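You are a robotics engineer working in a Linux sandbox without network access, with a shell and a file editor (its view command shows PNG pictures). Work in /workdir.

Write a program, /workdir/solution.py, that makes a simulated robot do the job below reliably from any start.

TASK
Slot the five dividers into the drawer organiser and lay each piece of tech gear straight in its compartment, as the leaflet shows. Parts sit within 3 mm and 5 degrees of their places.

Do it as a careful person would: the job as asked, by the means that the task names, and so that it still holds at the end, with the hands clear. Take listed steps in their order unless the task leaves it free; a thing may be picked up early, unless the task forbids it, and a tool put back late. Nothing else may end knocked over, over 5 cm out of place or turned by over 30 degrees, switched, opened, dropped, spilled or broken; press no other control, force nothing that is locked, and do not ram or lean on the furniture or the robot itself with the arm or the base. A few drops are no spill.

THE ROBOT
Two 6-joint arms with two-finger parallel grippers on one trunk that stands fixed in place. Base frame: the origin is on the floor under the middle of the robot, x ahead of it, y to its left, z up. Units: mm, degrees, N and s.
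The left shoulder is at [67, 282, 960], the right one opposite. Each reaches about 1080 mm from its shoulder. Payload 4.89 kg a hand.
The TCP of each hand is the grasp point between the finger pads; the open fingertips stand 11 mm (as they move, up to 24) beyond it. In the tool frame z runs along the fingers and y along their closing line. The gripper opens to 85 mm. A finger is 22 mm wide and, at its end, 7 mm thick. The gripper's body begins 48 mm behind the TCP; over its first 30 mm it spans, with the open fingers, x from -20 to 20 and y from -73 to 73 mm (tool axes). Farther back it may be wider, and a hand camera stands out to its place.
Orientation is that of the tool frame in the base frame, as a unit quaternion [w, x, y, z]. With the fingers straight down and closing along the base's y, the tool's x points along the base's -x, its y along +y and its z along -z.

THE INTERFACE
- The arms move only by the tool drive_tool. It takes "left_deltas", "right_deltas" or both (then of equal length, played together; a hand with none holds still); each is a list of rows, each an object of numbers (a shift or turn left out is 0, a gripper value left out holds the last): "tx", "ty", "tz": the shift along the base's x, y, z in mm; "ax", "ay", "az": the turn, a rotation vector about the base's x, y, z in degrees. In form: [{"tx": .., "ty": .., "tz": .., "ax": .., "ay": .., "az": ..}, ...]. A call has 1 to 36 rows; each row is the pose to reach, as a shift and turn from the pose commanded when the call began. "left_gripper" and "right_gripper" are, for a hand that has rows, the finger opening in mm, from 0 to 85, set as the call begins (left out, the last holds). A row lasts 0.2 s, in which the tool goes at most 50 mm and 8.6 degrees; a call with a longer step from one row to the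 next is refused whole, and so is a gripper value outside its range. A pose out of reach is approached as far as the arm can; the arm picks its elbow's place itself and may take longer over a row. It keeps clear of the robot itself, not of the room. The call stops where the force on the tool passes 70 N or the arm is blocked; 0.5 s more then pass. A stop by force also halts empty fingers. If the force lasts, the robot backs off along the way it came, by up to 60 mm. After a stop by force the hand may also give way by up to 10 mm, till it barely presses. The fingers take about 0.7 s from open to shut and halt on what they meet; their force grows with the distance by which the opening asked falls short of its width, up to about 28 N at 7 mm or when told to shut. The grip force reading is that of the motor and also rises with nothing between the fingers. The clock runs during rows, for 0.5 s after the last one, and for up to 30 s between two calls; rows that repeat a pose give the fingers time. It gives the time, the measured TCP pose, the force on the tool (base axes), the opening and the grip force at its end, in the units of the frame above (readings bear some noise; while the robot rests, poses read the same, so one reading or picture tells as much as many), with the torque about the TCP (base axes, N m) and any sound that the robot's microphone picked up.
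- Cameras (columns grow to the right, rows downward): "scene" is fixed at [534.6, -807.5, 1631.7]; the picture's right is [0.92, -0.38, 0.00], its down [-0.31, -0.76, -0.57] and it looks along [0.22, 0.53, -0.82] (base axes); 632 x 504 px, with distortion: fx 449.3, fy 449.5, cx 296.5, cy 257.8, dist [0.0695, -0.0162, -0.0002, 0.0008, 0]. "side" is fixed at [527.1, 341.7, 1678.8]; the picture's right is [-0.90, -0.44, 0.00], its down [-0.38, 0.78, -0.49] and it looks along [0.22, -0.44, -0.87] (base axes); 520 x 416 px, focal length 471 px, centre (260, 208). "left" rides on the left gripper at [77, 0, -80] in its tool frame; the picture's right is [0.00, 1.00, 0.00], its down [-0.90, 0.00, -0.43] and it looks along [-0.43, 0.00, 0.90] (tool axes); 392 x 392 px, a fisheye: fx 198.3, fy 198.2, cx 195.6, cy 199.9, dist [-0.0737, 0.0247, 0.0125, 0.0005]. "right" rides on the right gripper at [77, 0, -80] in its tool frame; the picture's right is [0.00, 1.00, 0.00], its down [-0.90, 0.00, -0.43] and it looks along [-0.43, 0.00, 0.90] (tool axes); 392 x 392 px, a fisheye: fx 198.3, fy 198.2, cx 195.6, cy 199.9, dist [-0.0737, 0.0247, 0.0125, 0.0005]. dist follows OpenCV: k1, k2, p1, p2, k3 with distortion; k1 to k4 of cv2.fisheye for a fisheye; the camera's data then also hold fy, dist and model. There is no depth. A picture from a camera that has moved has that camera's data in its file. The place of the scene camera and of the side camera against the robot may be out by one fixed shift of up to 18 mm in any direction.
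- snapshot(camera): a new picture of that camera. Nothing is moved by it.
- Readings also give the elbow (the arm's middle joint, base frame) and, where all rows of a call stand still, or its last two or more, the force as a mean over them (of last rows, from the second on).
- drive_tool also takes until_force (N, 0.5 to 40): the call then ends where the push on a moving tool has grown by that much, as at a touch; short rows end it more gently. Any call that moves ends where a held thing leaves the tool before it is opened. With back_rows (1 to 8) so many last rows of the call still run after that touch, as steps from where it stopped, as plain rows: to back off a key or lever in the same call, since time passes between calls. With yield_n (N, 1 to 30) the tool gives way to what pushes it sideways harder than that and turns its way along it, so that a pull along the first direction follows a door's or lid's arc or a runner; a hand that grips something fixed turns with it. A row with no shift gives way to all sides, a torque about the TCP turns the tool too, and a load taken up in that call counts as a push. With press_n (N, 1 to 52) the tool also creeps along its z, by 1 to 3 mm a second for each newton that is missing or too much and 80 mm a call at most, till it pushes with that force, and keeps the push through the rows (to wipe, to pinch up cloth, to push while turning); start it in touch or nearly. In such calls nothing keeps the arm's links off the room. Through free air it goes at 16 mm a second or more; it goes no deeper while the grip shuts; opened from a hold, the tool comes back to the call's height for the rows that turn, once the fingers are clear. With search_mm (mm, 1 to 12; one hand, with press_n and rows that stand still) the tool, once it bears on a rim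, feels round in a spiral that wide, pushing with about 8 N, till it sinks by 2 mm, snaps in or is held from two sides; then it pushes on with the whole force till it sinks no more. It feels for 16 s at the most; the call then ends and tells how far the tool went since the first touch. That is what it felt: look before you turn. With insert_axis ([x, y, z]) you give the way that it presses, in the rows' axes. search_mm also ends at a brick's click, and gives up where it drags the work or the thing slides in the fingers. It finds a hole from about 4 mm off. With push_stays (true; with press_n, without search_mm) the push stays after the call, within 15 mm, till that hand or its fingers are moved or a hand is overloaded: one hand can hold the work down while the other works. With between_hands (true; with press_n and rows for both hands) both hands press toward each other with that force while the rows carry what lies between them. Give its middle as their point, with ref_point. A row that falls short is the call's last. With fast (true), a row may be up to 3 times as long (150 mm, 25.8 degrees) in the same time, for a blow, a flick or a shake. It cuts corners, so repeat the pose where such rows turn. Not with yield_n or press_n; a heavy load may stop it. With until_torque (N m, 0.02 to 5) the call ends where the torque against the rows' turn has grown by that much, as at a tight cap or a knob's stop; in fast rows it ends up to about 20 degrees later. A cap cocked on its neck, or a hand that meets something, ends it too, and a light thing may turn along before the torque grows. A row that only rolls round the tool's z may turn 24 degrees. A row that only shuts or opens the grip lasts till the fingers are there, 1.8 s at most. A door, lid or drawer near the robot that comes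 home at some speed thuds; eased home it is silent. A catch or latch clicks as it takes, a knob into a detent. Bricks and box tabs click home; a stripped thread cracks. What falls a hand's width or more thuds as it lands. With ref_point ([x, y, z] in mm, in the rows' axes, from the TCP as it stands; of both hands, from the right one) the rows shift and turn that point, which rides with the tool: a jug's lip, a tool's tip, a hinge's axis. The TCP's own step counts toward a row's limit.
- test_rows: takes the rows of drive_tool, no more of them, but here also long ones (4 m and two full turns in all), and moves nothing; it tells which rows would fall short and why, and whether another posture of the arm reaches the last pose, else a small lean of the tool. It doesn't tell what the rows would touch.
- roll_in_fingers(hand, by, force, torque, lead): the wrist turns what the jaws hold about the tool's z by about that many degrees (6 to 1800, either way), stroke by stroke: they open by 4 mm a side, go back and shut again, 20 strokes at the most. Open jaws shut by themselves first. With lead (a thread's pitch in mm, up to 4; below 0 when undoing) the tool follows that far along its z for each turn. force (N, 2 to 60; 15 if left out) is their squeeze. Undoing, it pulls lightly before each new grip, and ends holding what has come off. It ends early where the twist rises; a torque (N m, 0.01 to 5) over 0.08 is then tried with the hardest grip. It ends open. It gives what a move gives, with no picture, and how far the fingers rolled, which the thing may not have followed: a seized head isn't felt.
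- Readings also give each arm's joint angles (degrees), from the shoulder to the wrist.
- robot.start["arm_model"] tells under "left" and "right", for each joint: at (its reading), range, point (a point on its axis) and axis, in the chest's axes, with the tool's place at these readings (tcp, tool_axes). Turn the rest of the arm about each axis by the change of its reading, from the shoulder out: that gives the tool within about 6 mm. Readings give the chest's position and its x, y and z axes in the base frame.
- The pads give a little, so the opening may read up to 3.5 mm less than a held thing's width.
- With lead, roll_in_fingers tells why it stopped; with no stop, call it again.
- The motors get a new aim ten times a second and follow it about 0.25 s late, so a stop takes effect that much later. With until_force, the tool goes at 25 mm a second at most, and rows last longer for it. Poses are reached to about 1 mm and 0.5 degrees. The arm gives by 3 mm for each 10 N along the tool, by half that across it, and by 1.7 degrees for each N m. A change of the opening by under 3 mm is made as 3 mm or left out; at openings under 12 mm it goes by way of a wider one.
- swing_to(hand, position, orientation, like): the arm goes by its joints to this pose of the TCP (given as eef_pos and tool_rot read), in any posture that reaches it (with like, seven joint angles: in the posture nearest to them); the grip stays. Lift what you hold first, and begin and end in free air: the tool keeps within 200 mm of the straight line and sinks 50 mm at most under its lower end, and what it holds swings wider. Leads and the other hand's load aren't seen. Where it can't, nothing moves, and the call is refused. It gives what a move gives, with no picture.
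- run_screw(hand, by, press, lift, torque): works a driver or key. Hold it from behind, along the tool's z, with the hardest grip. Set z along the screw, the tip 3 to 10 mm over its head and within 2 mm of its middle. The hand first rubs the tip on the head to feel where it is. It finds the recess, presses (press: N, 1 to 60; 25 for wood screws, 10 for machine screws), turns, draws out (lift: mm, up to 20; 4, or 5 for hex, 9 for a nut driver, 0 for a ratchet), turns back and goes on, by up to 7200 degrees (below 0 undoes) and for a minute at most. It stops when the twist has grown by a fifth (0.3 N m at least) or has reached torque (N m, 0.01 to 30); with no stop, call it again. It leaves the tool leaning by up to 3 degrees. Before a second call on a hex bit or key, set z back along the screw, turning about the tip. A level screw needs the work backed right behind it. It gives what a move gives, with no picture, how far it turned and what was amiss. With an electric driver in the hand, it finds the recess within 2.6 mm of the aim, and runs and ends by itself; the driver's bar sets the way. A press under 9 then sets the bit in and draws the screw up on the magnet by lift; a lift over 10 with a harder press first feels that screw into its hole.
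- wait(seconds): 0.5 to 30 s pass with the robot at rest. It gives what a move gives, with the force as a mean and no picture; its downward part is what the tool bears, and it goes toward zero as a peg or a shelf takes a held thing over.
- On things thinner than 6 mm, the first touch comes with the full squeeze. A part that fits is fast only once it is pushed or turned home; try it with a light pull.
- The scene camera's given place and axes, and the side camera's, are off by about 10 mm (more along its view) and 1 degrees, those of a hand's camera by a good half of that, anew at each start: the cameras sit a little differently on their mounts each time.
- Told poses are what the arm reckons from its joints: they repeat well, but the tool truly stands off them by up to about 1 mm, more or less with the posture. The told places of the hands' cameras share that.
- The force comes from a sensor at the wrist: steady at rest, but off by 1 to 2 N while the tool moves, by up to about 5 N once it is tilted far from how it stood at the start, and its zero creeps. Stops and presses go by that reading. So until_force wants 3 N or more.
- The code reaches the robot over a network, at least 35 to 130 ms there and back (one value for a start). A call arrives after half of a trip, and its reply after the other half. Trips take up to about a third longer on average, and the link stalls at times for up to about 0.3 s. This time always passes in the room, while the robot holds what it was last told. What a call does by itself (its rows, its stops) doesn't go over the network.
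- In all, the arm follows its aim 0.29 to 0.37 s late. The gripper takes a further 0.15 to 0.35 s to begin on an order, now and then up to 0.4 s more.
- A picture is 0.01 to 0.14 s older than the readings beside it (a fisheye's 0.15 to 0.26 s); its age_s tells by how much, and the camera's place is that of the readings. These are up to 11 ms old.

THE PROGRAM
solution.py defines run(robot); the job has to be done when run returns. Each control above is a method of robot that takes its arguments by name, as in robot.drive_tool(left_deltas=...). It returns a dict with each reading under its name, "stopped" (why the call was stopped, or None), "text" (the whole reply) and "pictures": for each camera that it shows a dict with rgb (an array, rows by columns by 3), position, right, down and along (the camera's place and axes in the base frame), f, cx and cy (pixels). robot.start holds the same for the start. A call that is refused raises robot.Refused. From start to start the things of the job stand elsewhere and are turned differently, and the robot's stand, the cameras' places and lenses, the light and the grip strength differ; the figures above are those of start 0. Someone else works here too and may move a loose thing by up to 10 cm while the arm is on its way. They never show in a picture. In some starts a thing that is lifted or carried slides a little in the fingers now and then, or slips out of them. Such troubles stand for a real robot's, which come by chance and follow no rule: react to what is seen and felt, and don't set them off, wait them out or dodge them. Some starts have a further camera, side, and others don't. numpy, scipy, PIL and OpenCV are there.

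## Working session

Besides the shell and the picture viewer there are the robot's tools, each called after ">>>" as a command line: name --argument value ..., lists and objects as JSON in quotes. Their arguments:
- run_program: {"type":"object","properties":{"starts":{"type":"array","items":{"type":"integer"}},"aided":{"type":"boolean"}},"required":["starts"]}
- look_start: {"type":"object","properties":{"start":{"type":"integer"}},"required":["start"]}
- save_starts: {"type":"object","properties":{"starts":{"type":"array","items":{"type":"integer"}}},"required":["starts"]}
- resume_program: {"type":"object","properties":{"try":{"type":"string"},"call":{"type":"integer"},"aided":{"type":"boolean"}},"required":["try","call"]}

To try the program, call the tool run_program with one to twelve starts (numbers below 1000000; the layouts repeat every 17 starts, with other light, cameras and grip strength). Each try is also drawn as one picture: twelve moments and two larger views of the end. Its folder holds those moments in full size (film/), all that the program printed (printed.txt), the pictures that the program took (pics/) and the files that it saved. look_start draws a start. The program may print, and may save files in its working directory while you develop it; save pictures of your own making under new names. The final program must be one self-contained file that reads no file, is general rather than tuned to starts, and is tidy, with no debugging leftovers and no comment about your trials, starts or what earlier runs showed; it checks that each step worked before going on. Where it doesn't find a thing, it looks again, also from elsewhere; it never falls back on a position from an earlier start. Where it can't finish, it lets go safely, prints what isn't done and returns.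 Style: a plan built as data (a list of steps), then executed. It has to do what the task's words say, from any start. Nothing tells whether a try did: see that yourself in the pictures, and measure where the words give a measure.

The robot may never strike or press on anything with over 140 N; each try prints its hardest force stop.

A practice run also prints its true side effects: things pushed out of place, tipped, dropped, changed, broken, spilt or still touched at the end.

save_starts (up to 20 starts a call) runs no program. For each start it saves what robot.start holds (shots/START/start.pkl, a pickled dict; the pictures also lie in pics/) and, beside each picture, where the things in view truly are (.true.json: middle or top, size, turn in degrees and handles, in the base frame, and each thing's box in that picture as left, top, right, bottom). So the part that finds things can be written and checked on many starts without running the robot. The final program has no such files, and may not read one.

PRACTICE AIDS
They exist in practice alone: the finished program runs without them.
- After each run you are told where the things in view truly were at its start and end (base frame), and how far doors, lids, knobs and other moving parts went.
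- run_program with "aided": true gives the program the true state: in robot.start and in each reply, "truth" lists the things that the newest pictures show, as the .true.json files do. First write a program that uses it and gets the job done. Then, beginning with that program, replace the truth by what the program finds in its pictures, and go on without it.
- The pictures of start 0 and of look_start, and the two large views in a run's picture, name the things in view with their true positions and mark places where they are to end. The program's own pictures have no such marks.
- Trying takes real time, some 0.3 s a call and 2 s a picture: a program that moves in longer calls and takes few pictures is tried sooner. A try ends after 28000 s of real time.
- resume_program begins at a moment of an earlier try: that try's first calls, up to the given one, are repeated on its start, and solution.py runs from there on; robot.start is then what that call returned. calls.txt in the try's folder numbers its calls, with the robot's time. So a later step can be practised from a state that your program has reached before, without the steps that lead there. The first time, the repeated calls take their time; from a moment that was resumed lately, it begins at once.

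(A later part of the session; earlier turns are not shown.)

```bash
cd /workdir && cat parts/c_things.py parts/d_arm.py
```

```text
# ---------------------------------------------------------------- the things of the job
# The organiser's frame lies under its middle, with x away from the robot and y to the left.
# Every loose thing's frame lies under its middle too, with x along its length.

FLOOR, RIM = 4.0, 34.0
NOTCHES = (-64.4, 0, 64.4)
WHITE, WOOD = (0.9, 0.55, 0.25), (1.0, 0.3, -0.55)
TRAY = Shape([block(240, 364, RIM, 5)], WHITE)
TRAY_WALLS = [box(xs, ys, (0, RIM)) for side in (-1, 1)
              for xs, ys in (((116 * side, 120 * side), (-182, 182)), ((-120, 120), (178 * side, 182 * side)))]
CALIBRATION_VIEWS = [(-150, 20, 0, 250), (-75, 0, 0, 320), (0, 0, -110, 230), (0, -20, 110, 230),
                     (0, -60, 0, 330), (75, 0, 0, 320), (150, 20, 0, 250)]


@dataclass(eq=False)
class Thing:
    """A part to be moved. pose is where it was last seen, place where it belongs in the organiser."""
    name: str
    size: tuple
    shape: Shape
    place: Frame
    tint: tuple = None      # its top's colour against the table's, see View.tints
    mark: tuple = None      # a line that tells its ends apart: middle, half its run, step aside, colour weights
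    period: int = 180       # the turn after which it lies as the leaflet shows again
    grip: tuple = None      # where the fingers take it: x, y, width there, height of the fingertips
    play: float = 12        # how far along it the fingers may be from there
    soft: bool = False
    pose: Frame = None
    done: bool = False

    def __post_init__(self):
        self.grip = self.grip or (0, 0, self.size[1], 5)
        self.bulk = block(*self.size, spacing=5)
        self.body = self.shape.solids if self.tint else [self.bulk]


def top_strips(length, notches, y=0):
    """A divider's top face, between its notches."""
    ends = [-length / 2, *(x + side for x in notches for side in (-4.3, 4.3)), length / 2]
    return [box(xs, (y - 2, y + 2), (27.95, 28), 2.5) for xs in zip(ends[::2], ends[1::2])]


def dividers():
    """The five dividers, in the order of the leaflet and of the rack."""
    return [Thing(f"{kind} divider {number}", (length, 4, 28), Shape(top_strips(length, notches), WOOD), place,
                  grip=(0, 0, 4, 8), play=72)
            for kind, length, notches, places in (
                ("long", 354, NOTCHES, [flat(x, 0, -90, FLOOR) for x in (-32, 32)]),
                ("short", 230, (), [flat(0, y, 0, FLOOR) for y in NOTCHES[::-1]]))
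            for number, place in enumerate(places, 1)]


RACK_PITCH = 24
RACK = Shape([strip for k, length in enumerate((354, 354, 230, 230, 230))
              for strip in top_strips(length, NOTCHES if k < 2 else (), RACK_PITCH * k)], WOOD)
RACK_PARTS = [box(xs, (-15, 111), (-4, top)) for xs, top in (((-102, -82), 16), ((-102, 102), 0), ((82, 102), 16))]
LEAFLET = Shape([Solid([(x + t, y, z) for x, z in ((0, 0), (148, 257)) for t in (0, 1) for y in (-210, 210)], 6)], WHITE)
LEAFLET_STAND = Solid([(x, y, z) for x, z in ((0, 0), (148, 257), (180, 0)) for y in (-210, 210)], 50)


def cell(row, column, yaw):
    """A compartment's middle; rows count from the far one, columns from the left."""
    return flat((75, 0, -75)[row], (122, 32, -32, -122)[column], yaw, FLOOR)


def pebble(length, width, height, radius):
    return rounded((-length / 2, length / 2), (-width / 2, width / 2), (0, height), radius)


def loft(stations):
    """A domed body along x; the stations list (x, half width, height)."""
    section = ((0.95, 0), (1, 0.23), (0.95, 0.6), (0.7, 0.87), (0.3, 1))
    return Solid([(x, side * half * y, height * z) for x, half, height in stations
                  for side in (-1, 1) for y, z in section])


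def gear():
    """The twelve pieces, in the order of the leaflet's steps 4 and 5."""
    mouse = [loft([(-47.5, 1, 7), (-44, 12, 13), (-36, 19.5, 27), (-22, 23.5, 30.5), (-6, 25, 31)]),
             loft([(-6, 25, 31), (15, 25, 24.5), (36, 24.5, 19.5), (44, 20, 15.5), (47.5, 13, 10)]),
             Solid([(x, side * y, z) for x, y in ((-31, 23), (-19, 28), (7, 25.5))
                    for side in (-1, 1) for z in (12, 16)])]
    clamp = [block(59, 31, 12.5), box((-29.5, -21.5), (-15.5, 15.5), (12.5, 33)),
             box((21.5, 29.5), (-15.5, 15.5), (12.5, 33)), box((-19.5, 19.5), (-11.5, 11.5), (12.5, 13))]
    tripod = [rounded((-49, 14), (-13, 13), (0, 11), 3), rounded((-49, 14), (-6, 6), (7, 25), 3),
              rounded((14, 32), (-13, 13), (0, 26), 2), lathe([(32, 10.5), (42.5, 10.5)], 0, 13)]
    camera = [rounded((-30, 30), (-10, 16), (0, 42), 4.5), box((4, 26), (-16, -10), (17, 38))]
    microphone = [lathe([(-47, 10.2), (-17, 10.2)], 0, 17.5),
                  lathe([(-17, 15.5), (-15, 17.5), (38, 17.5), (44.3, 14.8), (47, 8.5)], 0, 17.5)]
    charger = [pebble(30, 30, 35.5, 3.5), box((-6, 6), (-2.3, 2.3), (35.5, 35.6))]
    return [
        Thing("green carton", (88, 50, 34), Shape([block(88, 50, 34)]), cell(0, 0, -90), (-0.09, -0.18, 0.07),
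              grip=(0, 0, 50, 10), soft=True),
        Thing("white carton", (96, 30, 24), Shape([block(96, 30, 24)]), cell(1, 0, -90), (0.14, -0.13, 0.1),
              soft=True),
        Thing("mouse", (95, 56, 31), Shape(mouse), cell(2, 0, -90), (0.58, 0.06, 0.1),
              ((18, 0, 25), (14, 0, -3), (0, 11, -1), (-1, 0, 0)), 360, (-12, 0, 55, 6), play=4),
        Thing("battery case", (58, 33, 20), Shape([pebble(58, 33, 20.3, 3)]), cell(0, 1, 0), (0.77, -0.4, 0),
              grip=(0, 0, 33, 4), play=8),
        Thing("charger", (30, 30, 36), Shape(charger, inner_edges=True), cell(1, 1, -90), (0.14, -0.12, 0.1),
              ((0, 0, 35.5), (6, 0, 0), (0, 5, 0), (-1, 0, 0)), grip=(0, 0, 30, 12), play=0),
        Thing("phone clamp", (60, 32, 33), Shape(clamp, inner_edges=True), cell(2, 1, 0), (-0.15, 0.3, -0.14),
              grip=(0, 0, 32, 3), play=8),
        Thing("card safe", (62, 32, 21), Shape([pebble(62, 32, 21, 6)]), cell(0, 2, 0), (0.28, -0.46, 0.03),
              grip=(0, 0, 32, 4), play=8),
        Thing("earbud case", (44, 32, 26), Shape([pebble(44, 32, 25.5, 8.5)]), cell(1, 2, -90), (-0.8, -0.16, -0.05),
              ((9, 0, 25.5), (0, 8, 0), (2.5, 0, 0), (0, -1, 0)), 360, play=3),
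        Thing("action camera", (60, 32, 42), Shape(camera), cell(2, 2, 0), (0.1, -0.1, 0.05),
              ((-15, 3, 42), (0, 3, 0), (9, 0, 0), (1, -1, 0)), 360, (-11, 3, 26, 18), play=1),
        Thing("power bank", (92, 50, 24), Shape([pebble(91, 50, 23.5, 5.5)]), cell(0, 3, -90), (0.46, 0.52, -0.09),
              ((30.5, 0, 24), (0, 10, 0), (5, 0, 0), (0, 1, 0)), 360, play=6),
        Thing("tripod", (98, 26, 26), Shape(tripod), cell(1, 3, -90), (1.2, -0.11, -0.1),
              ((22, 0, 25), (0, 4, 0), (14, 0, 0), (-1, 0, 0)), 360, (6, 0, 26, 2.5), play=6),
        Thing("microphone", (94, 35, 35), Shape(microphone), cell(2, 3, -90), (0.15, -0.07, -0.47),
              ((-36, 0, 27), (0, 5, 0), (7, 0, 0), (1, -1, 0)), 360, (4, 0, 35, 7), play=8),
    ]

# ---------------------------------------------------------------- moving an arm

def split(axes):
    """The yaw and the lean (a level rotation vector) of the tool's axes."""
    across = np.cross(-UP, axes[:, 2])
    lean = unit(across) * np.degrees(np.arctan2(np.linalg.norm(across), -axes[2, 2]))
    return Frame(R=turn(*-lean) @ axes @ DOWN).yaw, lean


class Arm:
    """One arm with its gripper and camera."""

    def __init__(self, robot, name):
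        self.robot, self.name = robot, name
        self.side = 1 if name == "left" else -1
        self.mount, self.tray, self.load = Frame(), None, None
        self.read(robot.start)
        self.aim, self.asked = self.pose, self.opening
        model = robot.start["arm_model"][name]
        base, shoulder, _, elbow, wrist, bend, flange = np.array(model["point"])
        normal, hand = unit(np.array(model["axis"][1])), np.array(model["tool_axes"][2])
        links = np.diff([shoulder, elbow, wrist], axis=0)
        self.base = base + robot.start["chest position"]
        self.stretch = np.linalg.norm(np.cross(links, normal), axis=1).sum()
        self.sidestep = (bend - base) @ normal
        self.wrist_link = np.linalg.norm(np.cross(flange - bend, hand))
        self.hand_length = (model["tcp"] - bend) @ hand

    def read(self, reply):
        w, *xyz = reply[self.name + "_tool_rot"]
        self.pose = Frame(reply[self.name + "_eef_pos"], Rotation.from_quat([*xyz, w]).as_matrix())
        self.opening = reply[self.name + "_gripper_width"]
        self.squeeze = reply[self.name + "_finger_force"]
        self.force = np.array(reply[self.name + "_force"])
        self.torque = np.array(reply[self.name + "_wrist_torque"])

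    def twist(self):
        """The torque about the wrist's sensor, which is steadier than that about the TCP."""
        return self.torque + np.cross(0.15 * self.pose.R[:, 2], self.force)

    def outline(self):
        """Points all over the hand and what it holds, in the tool's axes."""
        hand = gripper_points(round(self.opening))
        return np.r_[hand, self.load] if self.load is not None else hand

    def posture(self, pose):
        """The heading of the arm, the length it has to spare, and the wrist's roll for a pose."""
        wrist = pose.p - self.hand_length * pose.R[:, 2] - self.base
        heading = np.arctan2(wrist[1], wrist[0]) - np.arcsin(self.sidestep / np.hypot(*wrist[:2]))
        normal = np.array([-np.sin(heading), np.cos(heading), 0])
        link = unit(np.cross(pose.R[:, 2], normal))
        spare = self.stretch - np.linalg.norm(wrist - self.wrist_link * link - self.sidestep * normal)
        return np.degrees(heading), spare, np.degrees(np.arccos(np.clip(-link @ pose.R[:, 0], -1, 1)))

    def reaches(self, *poses):
        return all(spare > 5 and roll < 166 for _, spare, roll in map(self.posture, poses))

    def within(self, pose):
        """The pose, drawn towards the arm's base as far as its reach demands."""
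        back = unit((self.base - pose.p) * [1, 1, 0])
        while self.posture(pose)[1] < 8:
            pose = pose.shifted(4 * back)
        return pose

    def viewpoint(self, spot, height, yaw):
        """The upright pose that has the camera at this height over the spot."""
        return self.within(Frame(spot + height * UP, tool_axes(yaw)) @ Frame(-CAMERA_IN_TOOL.p))

    def line(self, start, goal, speed=1.0):
        """The poses of the rows from start to goal; the wrist rolls the way that its range allows."""
        (yaw0, lean0), (yaw1, lean1) = split(start.R), split(goal.R)
        heading0, heading1 = self.posture(start)[0], self.posture(goal)[0]
        yaw0, yaw1 = heading0 + wrap(yaw0 - heading0), heading1 + wrap(yaw1 - heading1)
        swing = np.hypot(yaw1 - yaw0, np.linalg.norm(lean1 - lean0))
        count = int(np.ceil(max(np.linalg.norm(goal.p - start.p) / 40, swing / 7, 1e-3) / speed))
        return [Frame(start.p + f * (goal.p - start.p),
                      turn(*lean0 + f * (lean1 - lean0)) @ turn(z=yaw0 + f * (yaw1 - yaw0)) @ DOWN)
                for f in np.arange(1, count + 1) / count]

    def drive(self, poses, opening=None, **options):
        """Runs one call through the poses. Gives the reason if it stopped early."""
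        rows = [dict(zip(("tx", "ty", "tz", "ax", "ay", "az"),
                         np.r_[pose.p - self.aim.p, rotvec(pose.R @ self.aim.R.T)].tolist())) for pose in poses]
        if opening is not None:
            options[self.name + "_gripper"] = self.asked = float(np.clip(opening, 0, 85))
        reply = self.robot.drive_tool(**{self.name + "_deltas": rows}, **options)
        self.read(reply)
        start, goal, stopped = self.aim, poses[-1], reply["stopped"]
        lost = self.load is not None and (self.opening < self.asked + 1.5 or "left the tool" in (stopped or ""))
        if stopped and "row's line" in stopped:
            way = unit(goal.p - start.p)
            self.aim = start.shifted(way * ((self.pose.p - start.p) @ way))
        elif stopped or self.reaches(goal) is False and np.linalg.norm(self.pose.p - goal.p) > 3:
            self.aim = self.pose
        else:
            self.aim = goal
        if lost:
            self.load = None
            raise Setback("it slipped out of the fingers")
        return stopped

    def move(self, *goals, speed=1.0, opening=None, rest=2):
        """Goes through the goals in straight lines and comes to rest. Gives the reason of a stop."""
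        poses = []
        for goal in goals:
            poses += self.line(poses[-1] if poses else self.aim, goal, speed)
        for first in range(0, len(poses), 22):
            last = first + 22 >= len(poses)
            stopped = self.drive(poses[first:first + 22] + poses[-1:] * (rest * last), opening)
            opening = None
            if stopped:
                return stopped
        return None

    def go(self, *goals, **options):
        """A move through free air."""
        stopped = self.move(*goals, **options)
        if stopped:
            raise Setback(f"the {self.name} arm was stopped: {stopped}")

    def feel(self, goal, force):
        """Goes slowly towards the goal till the push has grown by force. Tells whether it stopped."""
        return bool(self.drive(self.line(self.aim, goal, 0.07)[:36], until_force=force))

    def set_fingers(self, opening):
        self.drive([self.aim] * 6, opening)

    def look(self):
        return View(self.robot.snapshot(camera=self.name)["pictures"][self.name], self)
```

```bash
cd /workdir && cat parts/e_finding.py parts/f_grasps.py
```

```text
# ---------------------------------------------------------------- finding the gear

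def likeness(tints, tint):
    """How like one tint the tints are, from 0 to 1."""
    along = tints @ unit(np.array(tint))
    aside = np.linalg.norm(tints, axis=-1) ** 2 - along ** 2
    strength = np.tanh(1.3 * np.maximum(along, 0) / np.linalg.norm(tint))
    return strength * np.exp(-aside / (0.06 + 0.4 * np.abs(along)) ** 2)


class Map:
    """What the views show, from above, of a level rectangle round a centre."""
    STEP, YAWS = 3.0, range(0, 180, 10)

    def __init__(self, views, centre, reach, height):
        xs, ys = (np.arange(-r, r, self.STEP) for r in reach)
        self.grid = centre + np.stack(np.meshgrid(xs, ys, [0], indexing="ij"), -1)[:, :, 0]
        points = self.grid + height * UP
        shown = np.array([view.shows(points) for view in views], np.float32)
        self.weights = shown / np.maximum(shown.sum(0), 1)
        self.tints = np.array([view.tints(view.pixels(points)) for view in views])
        colours = np.array([lookup(cv2.GaussianBlur(view.rgb, (0, 0), 0.8), view.pixels(points)) for view in views])
        dx, dy = np.gradient(colours, axis=(1, 2))
        slopes = [np.linalg.norm(dx * np.cos(a) + dy * np.sin(a), axis=-1) for a in np.radians(self.YAWS)]
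        clear = np.tanh(np.maximum(slopes - np.roll(slopes, 9, 0), 0) / 10)
        self.edges = [cv2.dilate((way * self.weights).sum(0), np.ones((2, 2))) for way in clear]

    def blobs(self, thing):
        """The likeliest poses of the thing, by the colour and the four edges of its top."""
        def mean(layer, area):
            return cv2.filter2D(layer, -1, area / area.sum())

        offsets = np.moveaxis(np.mgrid[-22:23, -22:23], 0, -1) * self.STEP
        match, merits = (likeness(self.tints, thing.tint) * self.weights).sum(0), []
        for k, yaw in enumerate(self.YAWS):
            local = offsets @ turn(z=yaw)[:2, :2]
            beyond = np.concatenate([local, -local], -1) - np.tile(thing.size[:2], 2) / 2
            gap, side = beyond.max(-1), beyond.argmax(-1)
            edges = [mean(self.edges[(k + 9 * n) % 18], (np.abs(gap + 0.5) < 1.8) & (side == n)) for n in range(4)]
            colour = mean(match, gap < -3) - mean(match, (gap > 8) & (gap < 17))
            merits.append((colour + np.min(edges, 0) + np.mean(edges, 0)) / 3)
        best, which = np.max(merits, 0), np.argmax(merits, 0)
        peaks = np.argwhere((best == cv2.dilate(best, np.ones((17, 17)))) & (best > max(0.25, 0.6 * best.max())))
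        peaks = sorted(map(tuple, peaks), key=lambda peak: -best[peak])[:4]
        return [Frame(self.grid[peak], turn(z=self.YAWS[which[peak]])) for peak in peaks]


def mark_strength(thing, views, pose):
    """How clearly the thing's mark shows where this pose would have it, from -1 to 1."""
    middle, run, aside, weights = map(np.array, thing.mark)
    lines = middle + np.linspace(-1, 1, 9)[:, None] * run + np.array([0, -1, 1])[:, None, None] * aside
    levels = [lookup(view.rgb, view.pixels(pose(lines))).mean(1) @ weights
              for view in views if view.shows(pose(lines[0])).all()]
    return np.tanh(np.sum(np.reshape(levels, (-1, 3)) @ [1, -0.5, -0.5]) / max(len(levels), 1) / 25)


def colour_merit(thing, views, pose):
    """How far the thing's colour fills its outline, less how far other things than the table lie round it."""
    merits = []
    for view in views:
        _, pixels, normals, _ = view.edges(thing.shape, view.camera.inverse() @ pose)
        if len(pixels) > 30:
            middle = view.pixels(pose.p + thing.size[2] / 2 * UP)
            inner = view.tints(middle + (pixels - middle) * np.array([0.3, 0.55, 0.8])[:, None, None])
            outer = view.tints(middle + (pixels - middle) * 1.15 + 4 * normals)
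            merits.append(likeness(inner, thing.tint).mean() - np.tanh((outer[:, :2] ** 2).sum(1) / 0.05).mean())
    return np.mean(merits or -1)


def pinpoint(thing, views, guess, reach, yaws, screens=()):
    """The thing's pose near a guess, the right way round, and how well the views bear it out (0 to 1)."""
    def fit(start, near):
        start = search(thing.shape, views, start, near, 1.5, range(-4, 5, 2), screens=screens)
        return settle(thing.shape, views, start, screens=screens)

    pose, share = fit(search(thing.shape, views, guess, reach, 3, yaws, screens=screens), 3)
    if not thing.mark:
        return pose, share
    ways = [(pose, share), fit(pose @ flat(0, 0, thing.period / 2), 7.5)]
    ways = [(pose, share * (0.6 + 0.4 * mark_strength(thing, views, pose))) for pose, share in ways]
    return max(ways, key=lambda way: way[1])


def candidates(things, views, centre, reach):
    """(merit, thing, pose) for whatever looks like one of the things within reach (x, y) of the centre."""
    low, high = (Map(views, centre, reach, height) for height in (19, 35))
    found = []
    for thing in things:
        outline = thing.shape.edges(300 * UP)[0]
        sway = 18 if thing.size[0] > 80 else 90
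        yaws = [yaw + flip for yaw in range(-sway, sway + 1, 6) for flip in range(0, thing.period, 180)]
        for guess in (high if outline[:, 2].mean() > 27 else low).blobs(thing):
            pose, belief = pinpoint(thing, views, guess, 12, yaws)
            found.append((belief + 0.6 * colour_merit(thing, views, pose), thing, pose))
    return [candidate for candidate in found if candidate[0] > 0.55]


def assign(found):
    """Gives each thing its best candidate that no other thing has a better claim to."""
    poses = {}
    for _, thing, pose in sorted(found, key=lambda candidate: -candidate[0]):
        taken = any(other.bulk.depth(there.inverse()(pose.p + 10 * UP)) < 8 for other, there in poses.items())
        if thing not in poses and not taken:
            poses[thing] = pose
    return poses


# ---------------------------------------------------------------- choosing a grasp

@dataclass
class Grasp:
    """take and hold are the tool's pose in the thing's frame: as the fingers close, and once it is lifted."""
    arm: Arm
    take: Frame
    hold: Frame
    width: float
    opening: float
    cost: float


def clearance(points, obstacles):
    """The least gap, up to 15 mm, between the points and a list of (solid, frame)."""
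    least = 15.0
    for solid, frame in obstacles:
        local = frame.inverse()(points)
        near = ((local > solid.corners.min(0) - least) & (local < solid.corners.max(0) + least)).all(1)
        if near.any():
            least = min(least, solid.depth(local[near]).min())
    return least


def hand_clearance(tool, opening, obstacles):
    return clearance(tool(gripper_points(round(opening))), obstacles)


def tool_on(grip, yaw, pitch, roll):
    """The tool's pose in a thing's frame with the pads on the grip and no fingertip below its height."""
    x, y, width, height = grip
    axes = tool_axes(yaw, pitch, roll)
    tip = tip_length(width)
    pads = Frame([x, y, 0], axes) @ Frame([0, 0, 11 - tip])
    corners = pads([(a, b * (width / 2 + 5), tip) for a in (-11, 11) for b in (-1, 1)])
    return pads.shifted((height - corners[:, 2].min()) * UP)


def grasp_options(thing):
    """(cost, grip, yaw, pitch, roll) of every way to take the thing, the plainest first."""
    x, y, width, height = thing.grip
    length = thing.size[0]
    ways = [(abs(shift) * 1.5, (x + shift * thing.play, y, width, height), yaw)
            for shift in (np.linspace(-1, 1, 9 if thing.play > 30 else 3) if thing.play else [0]) for yaw in (0, 180)]
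    if length < 70:
        ways += [(4 * (length > width), (0, y, length, height), yaw) for yaw in (90, -90)]
    return sorted((cost + (pitch / 22) ** 2 + abs(pitch) / 40 + abs(roll) / 2.5, grip, yaw, pitch, roll)
                  for cost, grip, yaw in ways for pitch in range(-40, 41, 10) for roll in range(-18, 19, 3))


def best_grasp(arm, thing, goal, obstacles, fences):
    """The best grasp with which the arm can take the thing and set it down at the goal, or None.

    The hand must keep clear of the obstacles, and should of the fences.
    """
    def crowding(gap):
        return max(0, 5 - gap) ** 2 / 6 if gap > 0.2 else np.inf

    best = None
    own = [(solid, thing.pose) for solid in thing.body]
    goals = [goal @ flat(0, 0, yaw) for yaw in range(0, 360, thing.period)]
    for cost, grip, yaw, pitch, roll in grasp_options(thing):
        if best and cost > best[0].cost:
            break
        take, hold, width = tool_on(grip, yaw, pitch, roll), tool_on(grip, yaw, pitch, 0), grip[2]
        tool = thing.pose @ take
        ends = [end for end in goals if arm.reaches(tool, tool.shifted(35 * UP), end @ hold, (end @ hold).shifted(45 * UP))]
        if not ends:
            continue
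        start_cost, opening = min(
            (crowding(hand_clearance(tool, opening, obstacles + own)), -opening)
            for opening in np.minimum(width + np.array([7, 10, 14]) + abs(roll) / 4, 85))
        points = tool(gripper_points(round(-opening)))
        start_cost += max(0, -clearance(points, fences)) / 15
        for end in ends if start_cost < np.inf else ():
            rolls = arm.posture(tool)[2] + arm.posture(end @ hold)[2]
            total = cost + start_cost + rolls / 600 + crowding(hand_clearance(end @ hold, width + 3, obstacles)) / 3
            if total < (best[0].cost if best else np.inf):
                best = Grasp(arm, take, hold, width, -opening, total), end
    return best
```

```bash
cd /workdir && cat parts/g_job.py devrun.py
```

```text
# ---------------------------------------------------------------- the job

CRUISE = 56         # the hand and its load travel this high over the table
TRIES = 6
RACK_VIEWS = [(160, -40, 230, 150), (110, 60, 230, 0), (130, -120, 200, 0)]
SURVEY_VIEWS = [(0, 330, 290, 90), (160, 330, 290, 90), (60, 330, 290, 0)]


def offset(pose, goal, period):
    """How far (mm) and by how much turned (degrees) a pose lies from a goal."""
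    between = goal.inverse() @ pose
    return np.hypot(*between.p[:2]), abs(wrap(between.yaw, period))


class Job:
    """What is known of the table, and the steps that change it."""

    def __init__(self, robot):
        self.right, self.left = self.arms = Arm(robot, "right"), Arm(robot, "left")
        self.dividers, self.gear = dividers(), gear()
        self.rack = self.leaflet = self.busy = None
        self.sightings = []

    # ---- getting about

    def obstacles(self, arm, but=None):
        """(solid, frame) of all that stands on the table."""
        fixed = [(solid, frame) for solids, frame in
                 ((TRAY_WALLS, arm.tray), (RACK_PARTS, self.rack), ([LEAFLET_STAND], self.leaflet))
                 for solid in solids if frame]
        return fixed + [(thing.bulk, thing.pose) for thing in self.dividers + self.gear
                        if thing.pose and thing is not but]

    def fences(self):
        """Nothing is known of the table beyond the outermost gear."""
        ys = [thing.pose.p[1] for thing in self.gear if thing.pose] + [self.right.tray.p[1] - 400]
        return [(box((0, 2000), (-300, -60), (0, 130), 1000), flat(0, min(ys), 0, TABLE))]

    def use(self, arm):
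        """Parks the other arm, so that this one has the table to itself."""
        if self.busy is not arm:
            self.park(self.left if arm is self.right else self.right)
            self.busy = arm

    def park(self, arm):
        self.travel(arm, Frame([500, arm.side * 500, TABLE + 250], tool_axes(0)), 120)

    def travel(self, arm, goal, height=CRUISE, opening=None):
        """Rises, crosses the table, round the leaflet if need be, and comes down to the goal."""
        def raised(pose):
            return arm.within(pose.shifted(max(0, TABLE + height - pose(outline)[:, 2].min()) * UP))

        outline = arm.outline()
        route = [raised(arm.aim), raised(goal)]
        leaflet = [(LEAFLET_STAND, self.leaflet)] if self.leaflet else []
        if any(clearance(pose(outline), leaflet) < 12 for pose in arm.line(*route)[:-1]):
            lane = self.leaflet.p[0] - 200
            route[1:1] = [pose.shifted([min(0, lane - pose.p[0]), 0, 0]) for pose in route]
        arm.go(route[0], *route, route[-1], goal, opening=opening)

    def views(self, arm, origin, places, opening=None):
        """Pictures from each (x, y, height, yaw) of a frame on the table."""
        self.use(arm)
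        views = []
        for x, y, height, yaw in places:
            self.travel(arm, arm.viewpoint(origin([x, y, 0]), height, yaw), opening=opening)
            views.append(arm.look())
        return views

    # ---- finding things

    def find_tray(self, arm):
        for place in ((680, -160, 320, 0), (680, -260, 320, 0), (680, -60, 320, 0), (620, -160, 320, 0)):
            view, = self.views(arm, Frame(TABLE * UP), [place])
            guess = search(TRAY, [view], flat(place[0] + 50, place[1], 0, TABLE), (104, 168), 8,
                           range(-15, 16, 3), range(-27, 28, 9))
            camera = view.camera.inverse()
            if align(TRAY, [view], lambda x: [camera @ guess @ nudge(x)], (9, 9, 9, 2, 2, 2), (6, 4, 3, 2))[1] > 0.75:
                return guess.at_height(TABLE)
        raise Trouble("the organiser wasn't found")

    def take_bearings(self, arm):
        """Feels how high the organiser's floor lies, then calibrates the hand's camera on its rim."""
        self.use(arm)
        guess = self.right.tray or self.find_tray(arm)
        over = Frame(guess([-50, 110 * arm.side, 70]), tool_axes(0))
        arm.go(arm.within(over.shifted(90 * UP)), over, over.shifted(-28 * UP), opening=0)
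        if not arm.feel(over.shifted(-60 * UP), 4):
            raise Trouble("the organiser's floor wasn't felt")
        guess = guess.at_height(arm.pose.p[2] - tip_length(0) - FLOOR)
        arm.go(over, opening=85, rest=0)
        heading, views = arm.posture(over)[0], []
        for more in (0, 30):
            views += self.views(arm, guess, [(x, y + 30 * arm.side, height + more, heading + roll)
                                             for roll, x, y, height in CALIBRATION_VIEWS])
            mount, tray, share = calibrate(TRAY, views, guess)
            LOG(arm.name, mount.p.round(2), rotvec(mount.R).round(2), tray.p.round(2), round(tray.yaw, 2), share)
            if share > 0.8:
                arm.mount, arm.tray = mount, tray
                return
        raise Trouble(f"the {arm.name} camera couldn't be calibrated")

    def find_rack(self):
        arm = self.right
        TAG("rack")
        views = self.views(arm, arm.tray, RACK_VIEWS)
        guess = search(RACK, views, arm.tray @ flat(160, 0, -90, 4), (32, 130), 4, range(-12, 13, 2))
        self.rack, share = settle(RACK, views, guess, (4, 3, 2, 1.5))
        LOG("rack", self.rack.p.round(1), round(self.rack.yaw, 2), share)
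        if share < 0.6:
            raise Trouble("the rack wasn't found")
        for k, divider in enumerate(self.dividers):
            divider.pose = self.rack @ flat(0, RACK_PITCH * k)
        screens = [(divider.bulk, divider.pose) for divider in self.dividers]
        guess = search(LEAFLET, views, flat(990, arm.tray.p[1], 0, arm.tray.p[2]), (40, 150), 5, (-3, 0, 3),
                       screens=screens)
        self.leaflet, share = settle(LEAFLET, views, guess, (6, 4, 3, 2), screens)
        LOG("leaflet", self.leaflet.p.round(1), round(self.leaflet.yaw, 2), share)

    def survey(self, arm):
        TAG("survey")
        views = self.views(arm, arm.tray, [(x, y * arm.side, z, yaw * arm.side) for x, y, z, yaw in SURVEY_VIEWS])
        self.sightings += candidates(self.gear, views, arm.tray([110, arm.side * 370, 0]), (270, 210))
        poses = assign(self.sightings)
        for thing in self.gear:
            thing.pose = poses.get(thing)
        LOG("survey", [thing.name for thing in poses])

    # ---- moving one thing

    def choose(self, thing):
        """The best grasp and the pose that it brings the thing to: its place, or a spot that the other arm reaches."""
        arms = self.arms if thing.tint else [self.right]
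        ways = [best_grasp(arm, thing, arm.tray @ thing.place, self.obstacles(arm, thing), self.fences())
                for arm in arms]
        ways = sorted(filter(None, ways), key=lambda way: way[0].cost)
        if thing.tint and thing.pose.p[1] > self.left.tray([0, 300, 0])[1] and not (ways and ways[0][0].cost < 5):
            arm = self.left
            obstacles = self.obstacles(arm, thing)
            spots = [arm.tray @ flat(x, y) for x in (-40, 20) for y in (260, 280)]
            spot = max(spots, key=lambda spot: clearance(spot(block(130, 120, 30, 10).points), obstacles))
            ways = [way for way in [best_grasp(arm, thing, spot, obstacles, self.fences())] if way] + ways
        if not ways:
            raise Trouble("no way to take it was found")
        return ways[0]

    def sight(self, thing, grasp):
        """Brings the open hand over the thing and looks where it lies. Tells whether it has stayed put."""
        arm, before = grasp.arm, thing.pose
        self.use(arm)
        TAG("top " + thing.name)
        tool = before @ grasp.take
        self.travel(arm, arm.viewpoint(before.p, 170 + 50 * (not thing.tint), split(tool.R)[0]), opening=85)
        arm.look()
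        self.travel(arm, arm.within(tool @ Frame([0, 0, -50])), opening=85)
        TAG("hover " + thing.name)
        if thing.tint:
            pose, belief = pinpoint(thing, [arm.look()], before, 12, range(-9, 10, 3))
        else:
            pose, belief = settle(thing.shape, [arm.look()], before, (6, 4, 3, 2))
        LOG("  sight", (before.inverse() @ pose).p.round(1), round((before.inverse() @ pose).yaw, 1), round(belief, 2))
        NOTE(pose=(pose.p, pose.R))
        if belief < 0.5:
            raise Setback("it isn't where it was")
        if thing.tint:
            thing.pose = pose

    def take(self, thing, grasp):
        arm, tool = grasp.arm, thing.pose @ grasp.take
        arm.go(tool @ Frame([0, 0, -45]), opening=grasp.opening, rest=5)
        if arm.feel(tool, 5):
            raise Setback("the fingers met something")
        arm.go(tool)
        arm.set_fingers(max(0, grasp.width - (4.5 if thing.soft else 10)))
        LOG("  closed", arm.opening, arm.squeeze, arm.force.round(1), arm.torque.round(2))
        if not -3.7 < arm.opening - grasp.width < 3:
            raise Setback("the fingers didn't close on it")
        arm.load = grasp.hold.inverse()(thing.bulk.points)
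        TAG("closed " + thing.name)
        self.held(thing, arm, grasp.hold)
        arm.go(arm.within(tool.shifted(30 * UP)), speed=0.3)

    def held(self, thing, arm, hold):
        view = arm.look()
        tool = view.camera.inverse() @ view.tool
        x, share, length = align(thing.shape, [view], lambda x: [tool @ nudge(x) @ hold.inverse()],
                                 (4, 0.7, 4, 1.5, 6, 2), (6, 4, 3, 2, 1.5))
        LOG("  held", x.round(1), round(share, 2), round(length), "truth", ERR(thing, view.tool @ hold.inverse()))
        NOTE(hold=(hold.p, hold.R))
        return hold @ nudge(x).inverse()

    def ease_in(self, arm, tool, goal):
        """Brings a divider's ends past the rim, stepping along it away from an end that is caught there."""
        free = arm.twist()
        arm.go(tool.shifted(25 * UP), speed=0.1)
        for _ in range(8):
            twist = (arm.twist() - free) @ goal.R[:, 1]
            LOG("  twist", round(twist, 2))
            if abs(twist) < 0.12:
                return tool
            tool = tool.shifted(0.8 * np.sign(twist) * goal.R[:, 0])
            arm.go(tool.shifted(25 * UP), rest=3)
        return tool

    def set_down(self, thing, grasp, goal):
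        arm, hold = grasp.arm, grasp.hold
        self.travel(arm, (goal @ hold).shifted(52 * UP))
        TAG("over " + thing.name)
        self.held(thing, arm, hold)
        tool = goal @ hold
        arm.go(tool.shifted(36 * UP))
        if not thing.tint:
            tool = self.ease_in(arm, tool, goal)
        stopped = arm.feel(tool.shifted(-4 * UP), 4 if thing.tint else 6)
        LOG("  down", stopped, (arm.pose.p - tool.p).round(1), arm.opening)
        arm.load, thing.pose = None, goal
        arm.set_fingers(grasp.width + 3)
        arm.go(arm.aim.shifted(45 * UP), speed=0.3)

    def inspect(self, thing, arm):
        TAG("check " + thing.name)
        heading = arm.posture(arm.aim)[0]
        views = self.views(arm, Frame(thing.pose.p), [(0, 0, 175, heading + roll) for roll in (-80, 80)], 85)
        screens = self.obstacles(arm, thing)
        pose, share = settle(thing.shape, views, thing.pose, (4, 3, 2, 1.5), screens if thing.tint else ())
        LOG("  check", (thing.pose.inverse() @ pose).p.round(1), round((thing.pose.inverse() @ pose).yaw, 1), round(share, 2), "truth", ERR(thing, thing.pose))
        NOTE(pose=(thing.pose.p, thing.pose.R))
        thing.pose = pose

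    def put_in(self, thing):
        for _ in range(4):
            grasp, goal = self.choose(thing)
            LOG(thing.name, grasp.arm.name, "cost", round(grasp.cost, 1), "open", grasp.opening, np.round(np.hstack(split((thing.pose @ grasp.take).R))), grasp.take.p.round(1))
            try:
                self.sight(thing, grasp)
                self.take(thing, grasp)
                self.set_down(thing, grasp, goal)
                self.inspect(thing, grasp.arm)
            except Setback as setback:
                LOG("  SETBACK", setback)
                if not RECOVER(self, thing, grasp):
                    return
            if offset(thing.pose, grasp.arm.tray @ thing.place, thing.period)[0] < 20:
                thing.done = True
                return


def plan(job):
    """The steps, each as (what it does, method, arguments)."""
    return [
        ("calibrate the right hand", job.take_bearings, job.right),
        ("find the dividers", job.find_rack),
        ("find the gear on the right", job.survey, job.right),
        ("calibrate the left hand", job.take_bearings, job.left),
        ("find the gear on the left", job.survey, job.left),
        *[(f"slot in {thing.name}", job.put_in, thing) for thing in job.dividers],
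        *[(f"lay in the {thing.name}", job.put_in, thing) for thing in job.gear],
    ]


def run(robot):
    job = Job(robot)
    for what, step, *arguments in plan(job):
        try:
            step(*arguments)
        except Trouble as trouble:
            print(f"Not done: {what}: {trouble}")
            return
    job.park(job.busy)
"""dev wrapper: logs, tags, view metadata"""
import core, pickle, numpy as np, traceback, time
np.set_printoptions(suppress=True, linewidth=200)
STATE=dict(tag='',t=0,truth=None,calls=0); SHOTS=[]
def LOG(*a): print(f"[{STATE['calls']}]",*a,file=open('log.txt','a'))
KEY={'green carton':'green','white carton':'white','mouse':'mouse','battery case':'orange','phone clamp':'clamp','card safe':'yellow','action camera':'camera','power bank':'purple','tripod':'tripod','microphone':'shotgun'}
def TRUE(thing,near):
    key=KEY.get(thing.name) or thing.name[:-2]
    c=[t for t in STATE['truth'] or [] if key in t['name']]
    return min(c,key=lambda t:np.linalg.norm(t['centre']-near)) if c else None
def ERR(thing,pose):
    c=pose([-3*(thing.name=='tripod'),0,thing.size[2]/2]); t=TRUE(thing,c)
    return t and f"{((t['centre']-c)@pose.R).round(1)} {core.wrap(t['yaw']-pose.yaw,180):.0f} {t['size']}"
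def RECOVER(job,thing,grasp):
    a=grasp.arm; spot=a.pose.p*[1,1,0]+[0,0,a.tray.p[2]]; LOG('  lost at',a.pose.p,a.opening,a.asked); at=a.pose
    TAG('lost '+thing.name); a.load=None; a.look(); a.go(a.within(a.aim.shifted(core.UP*70)),opening=85 if a.aim.p[2]>800 else grasp.opening)
    h=a.posture(a.aim)[0]; thing.pose=None
    try:
        for x,y,z,yaw in [(0,0,260,0),(-20,90,200,-90),(-20,-90,200,90),(-90,0,190,0),(50,0,210,0)]:
            job.travel(a,a.viewpoint(np.minimum(spot,[900,1e4,1e4])+[x,y,0],z,h+yaw),opening=85); a.look()
            NOTE(at=(at.p,at.R),world=[(t.name,t.pose.p,t.pose.R) for t in job.dividers+job.gear if t.pose],rack=(job.rack.p,job.rack.R),leaflet=(job.leaflet.p,job.leaflet.R))
    except core.Setback: pass
    t=TRUE(thing,spot); LOG('  landed',t)
    if t is None: return False
    z=t['centre'][2]-thing.size[2]/2
    if abs(z-740)<0.8 and t['tilt']<2:
        thing.pose=core.flat(*t['centre'][:2],t['yaw'],z-740+a.tray.p[2]); return True
    return False
core.ERR,core.RECOVER=ERR,RECOVER
def TAG(t): STATE['tag']=t
def NOTE(**k): SHOTS[-1].update(k)
core.LOG,core.TAG,core.NOTE=LOG,TAG,NOTE
class Spy:
    def __init__(s,r): s.r=r; s.start=r.start; s.Refused=r.Refused; STATE['truth']=r.start.get('truth')
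    def __getattr__(s,n):
        f=getattr(s.r,n)
        def g(*a,**k):
            rep=f(*a,**k); STATE['calls']+=1; STATE['t']=rep.get('t',STATE['t'])
            if rep.get('truth'): STATE['truth']=rep['truth']
            if n=='snapshot': STATE['pic']=rep['pictures'][k['camera']]; STATE['ptruth']=rep.get('truth')
            if rep.get('stopped') and "row's line" not in rep['stopped']: LOG('   STOP',rep['stopped'][:200])
            if 'sound' in rep.get('text','').lower() or 'heard' in rep.get('text','').lower(): LOG('   SOUND',[l for l in rep['text'].split('\n') if 'sound' in l.lower() or 'heard' in l.lower()])
            return rep
        return g
_look=core.Arm.look
def look(a):
    v=_look(a)
    SHOTS.append(dict(hand=a.name,tag=STATE['tag'],call=STATE['calls'],pic=STATE['pic'],p=a.pose.p,R=a.pose.R,w=a.opening,truth=STATE['ptruth'],mount=(a.mount.p,a.mount.R),tray=(a.tray.p,a.tray.R) if a.tray else None))
    return v
core.Arm.look=look
import json,os
CFG=json.load(open('/workdir/chaos.json')) if os.path.exists('/workdir/chaos.json') else {}
RNG=np.random.default_rng()
_set_down=core.Job.set_down
def set_down(job,thing,grasp,goal,*a,**k):
    """test only: lets go of the thing somewhere on the way"""
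    n=STATE.setdefault('drops',{}); arm=grasp.arm
    if n.get(thing.name,0)<CFG.get('each',1) and RNG.random()<CFG.get('gear' if thing.tint else 'dividers',0):
        n[thing.name]=n.get(thing.name,0)+1
        end=(goal@grasp.hold).shifted(52*core.UP); start=arm.aim.at_height(end.p[2]); rows=arm.line(start,end)
        k=int(len(rows)*min(1.0,RNG.uniform(CFG.get('from',0.15),1.25))); k=max(k,1)
        job.travel(arm,rows[k-1]); LOG('  CHAOS drop at',k,'of',len(rows))
        load,arm.load=arm.load,None
        arm.drive(rows[k:k+2]+[rows[min(k+1,len(rows)-1)]]*5,min(85,grasp.width+22))
        raise core.Setback('it slipped out of the fingers')
    return _set_down(job,thing,grasp,goal,*a,**k)
core.Job.set_down=set_down
_put=core.Job.put_in
def put_in(job,thing):
    try: _put(job,thing)
    except core.Trouble as t:
        LOG('  GAVE UP',thing.name,t); job.busy.load=None
if CFG: core.Job.put_in=put_in
def run(robot):
    t=time.process_time()
    try: core.run(Spy(robot))
    except Exception: print(traceback.format_exc())
    LOG('end, cpu',round(time.process_time()-t),'pictures',len(SHOTS))
    pickle.dump(SHOTS,open('shots.pkl','wb'))
```

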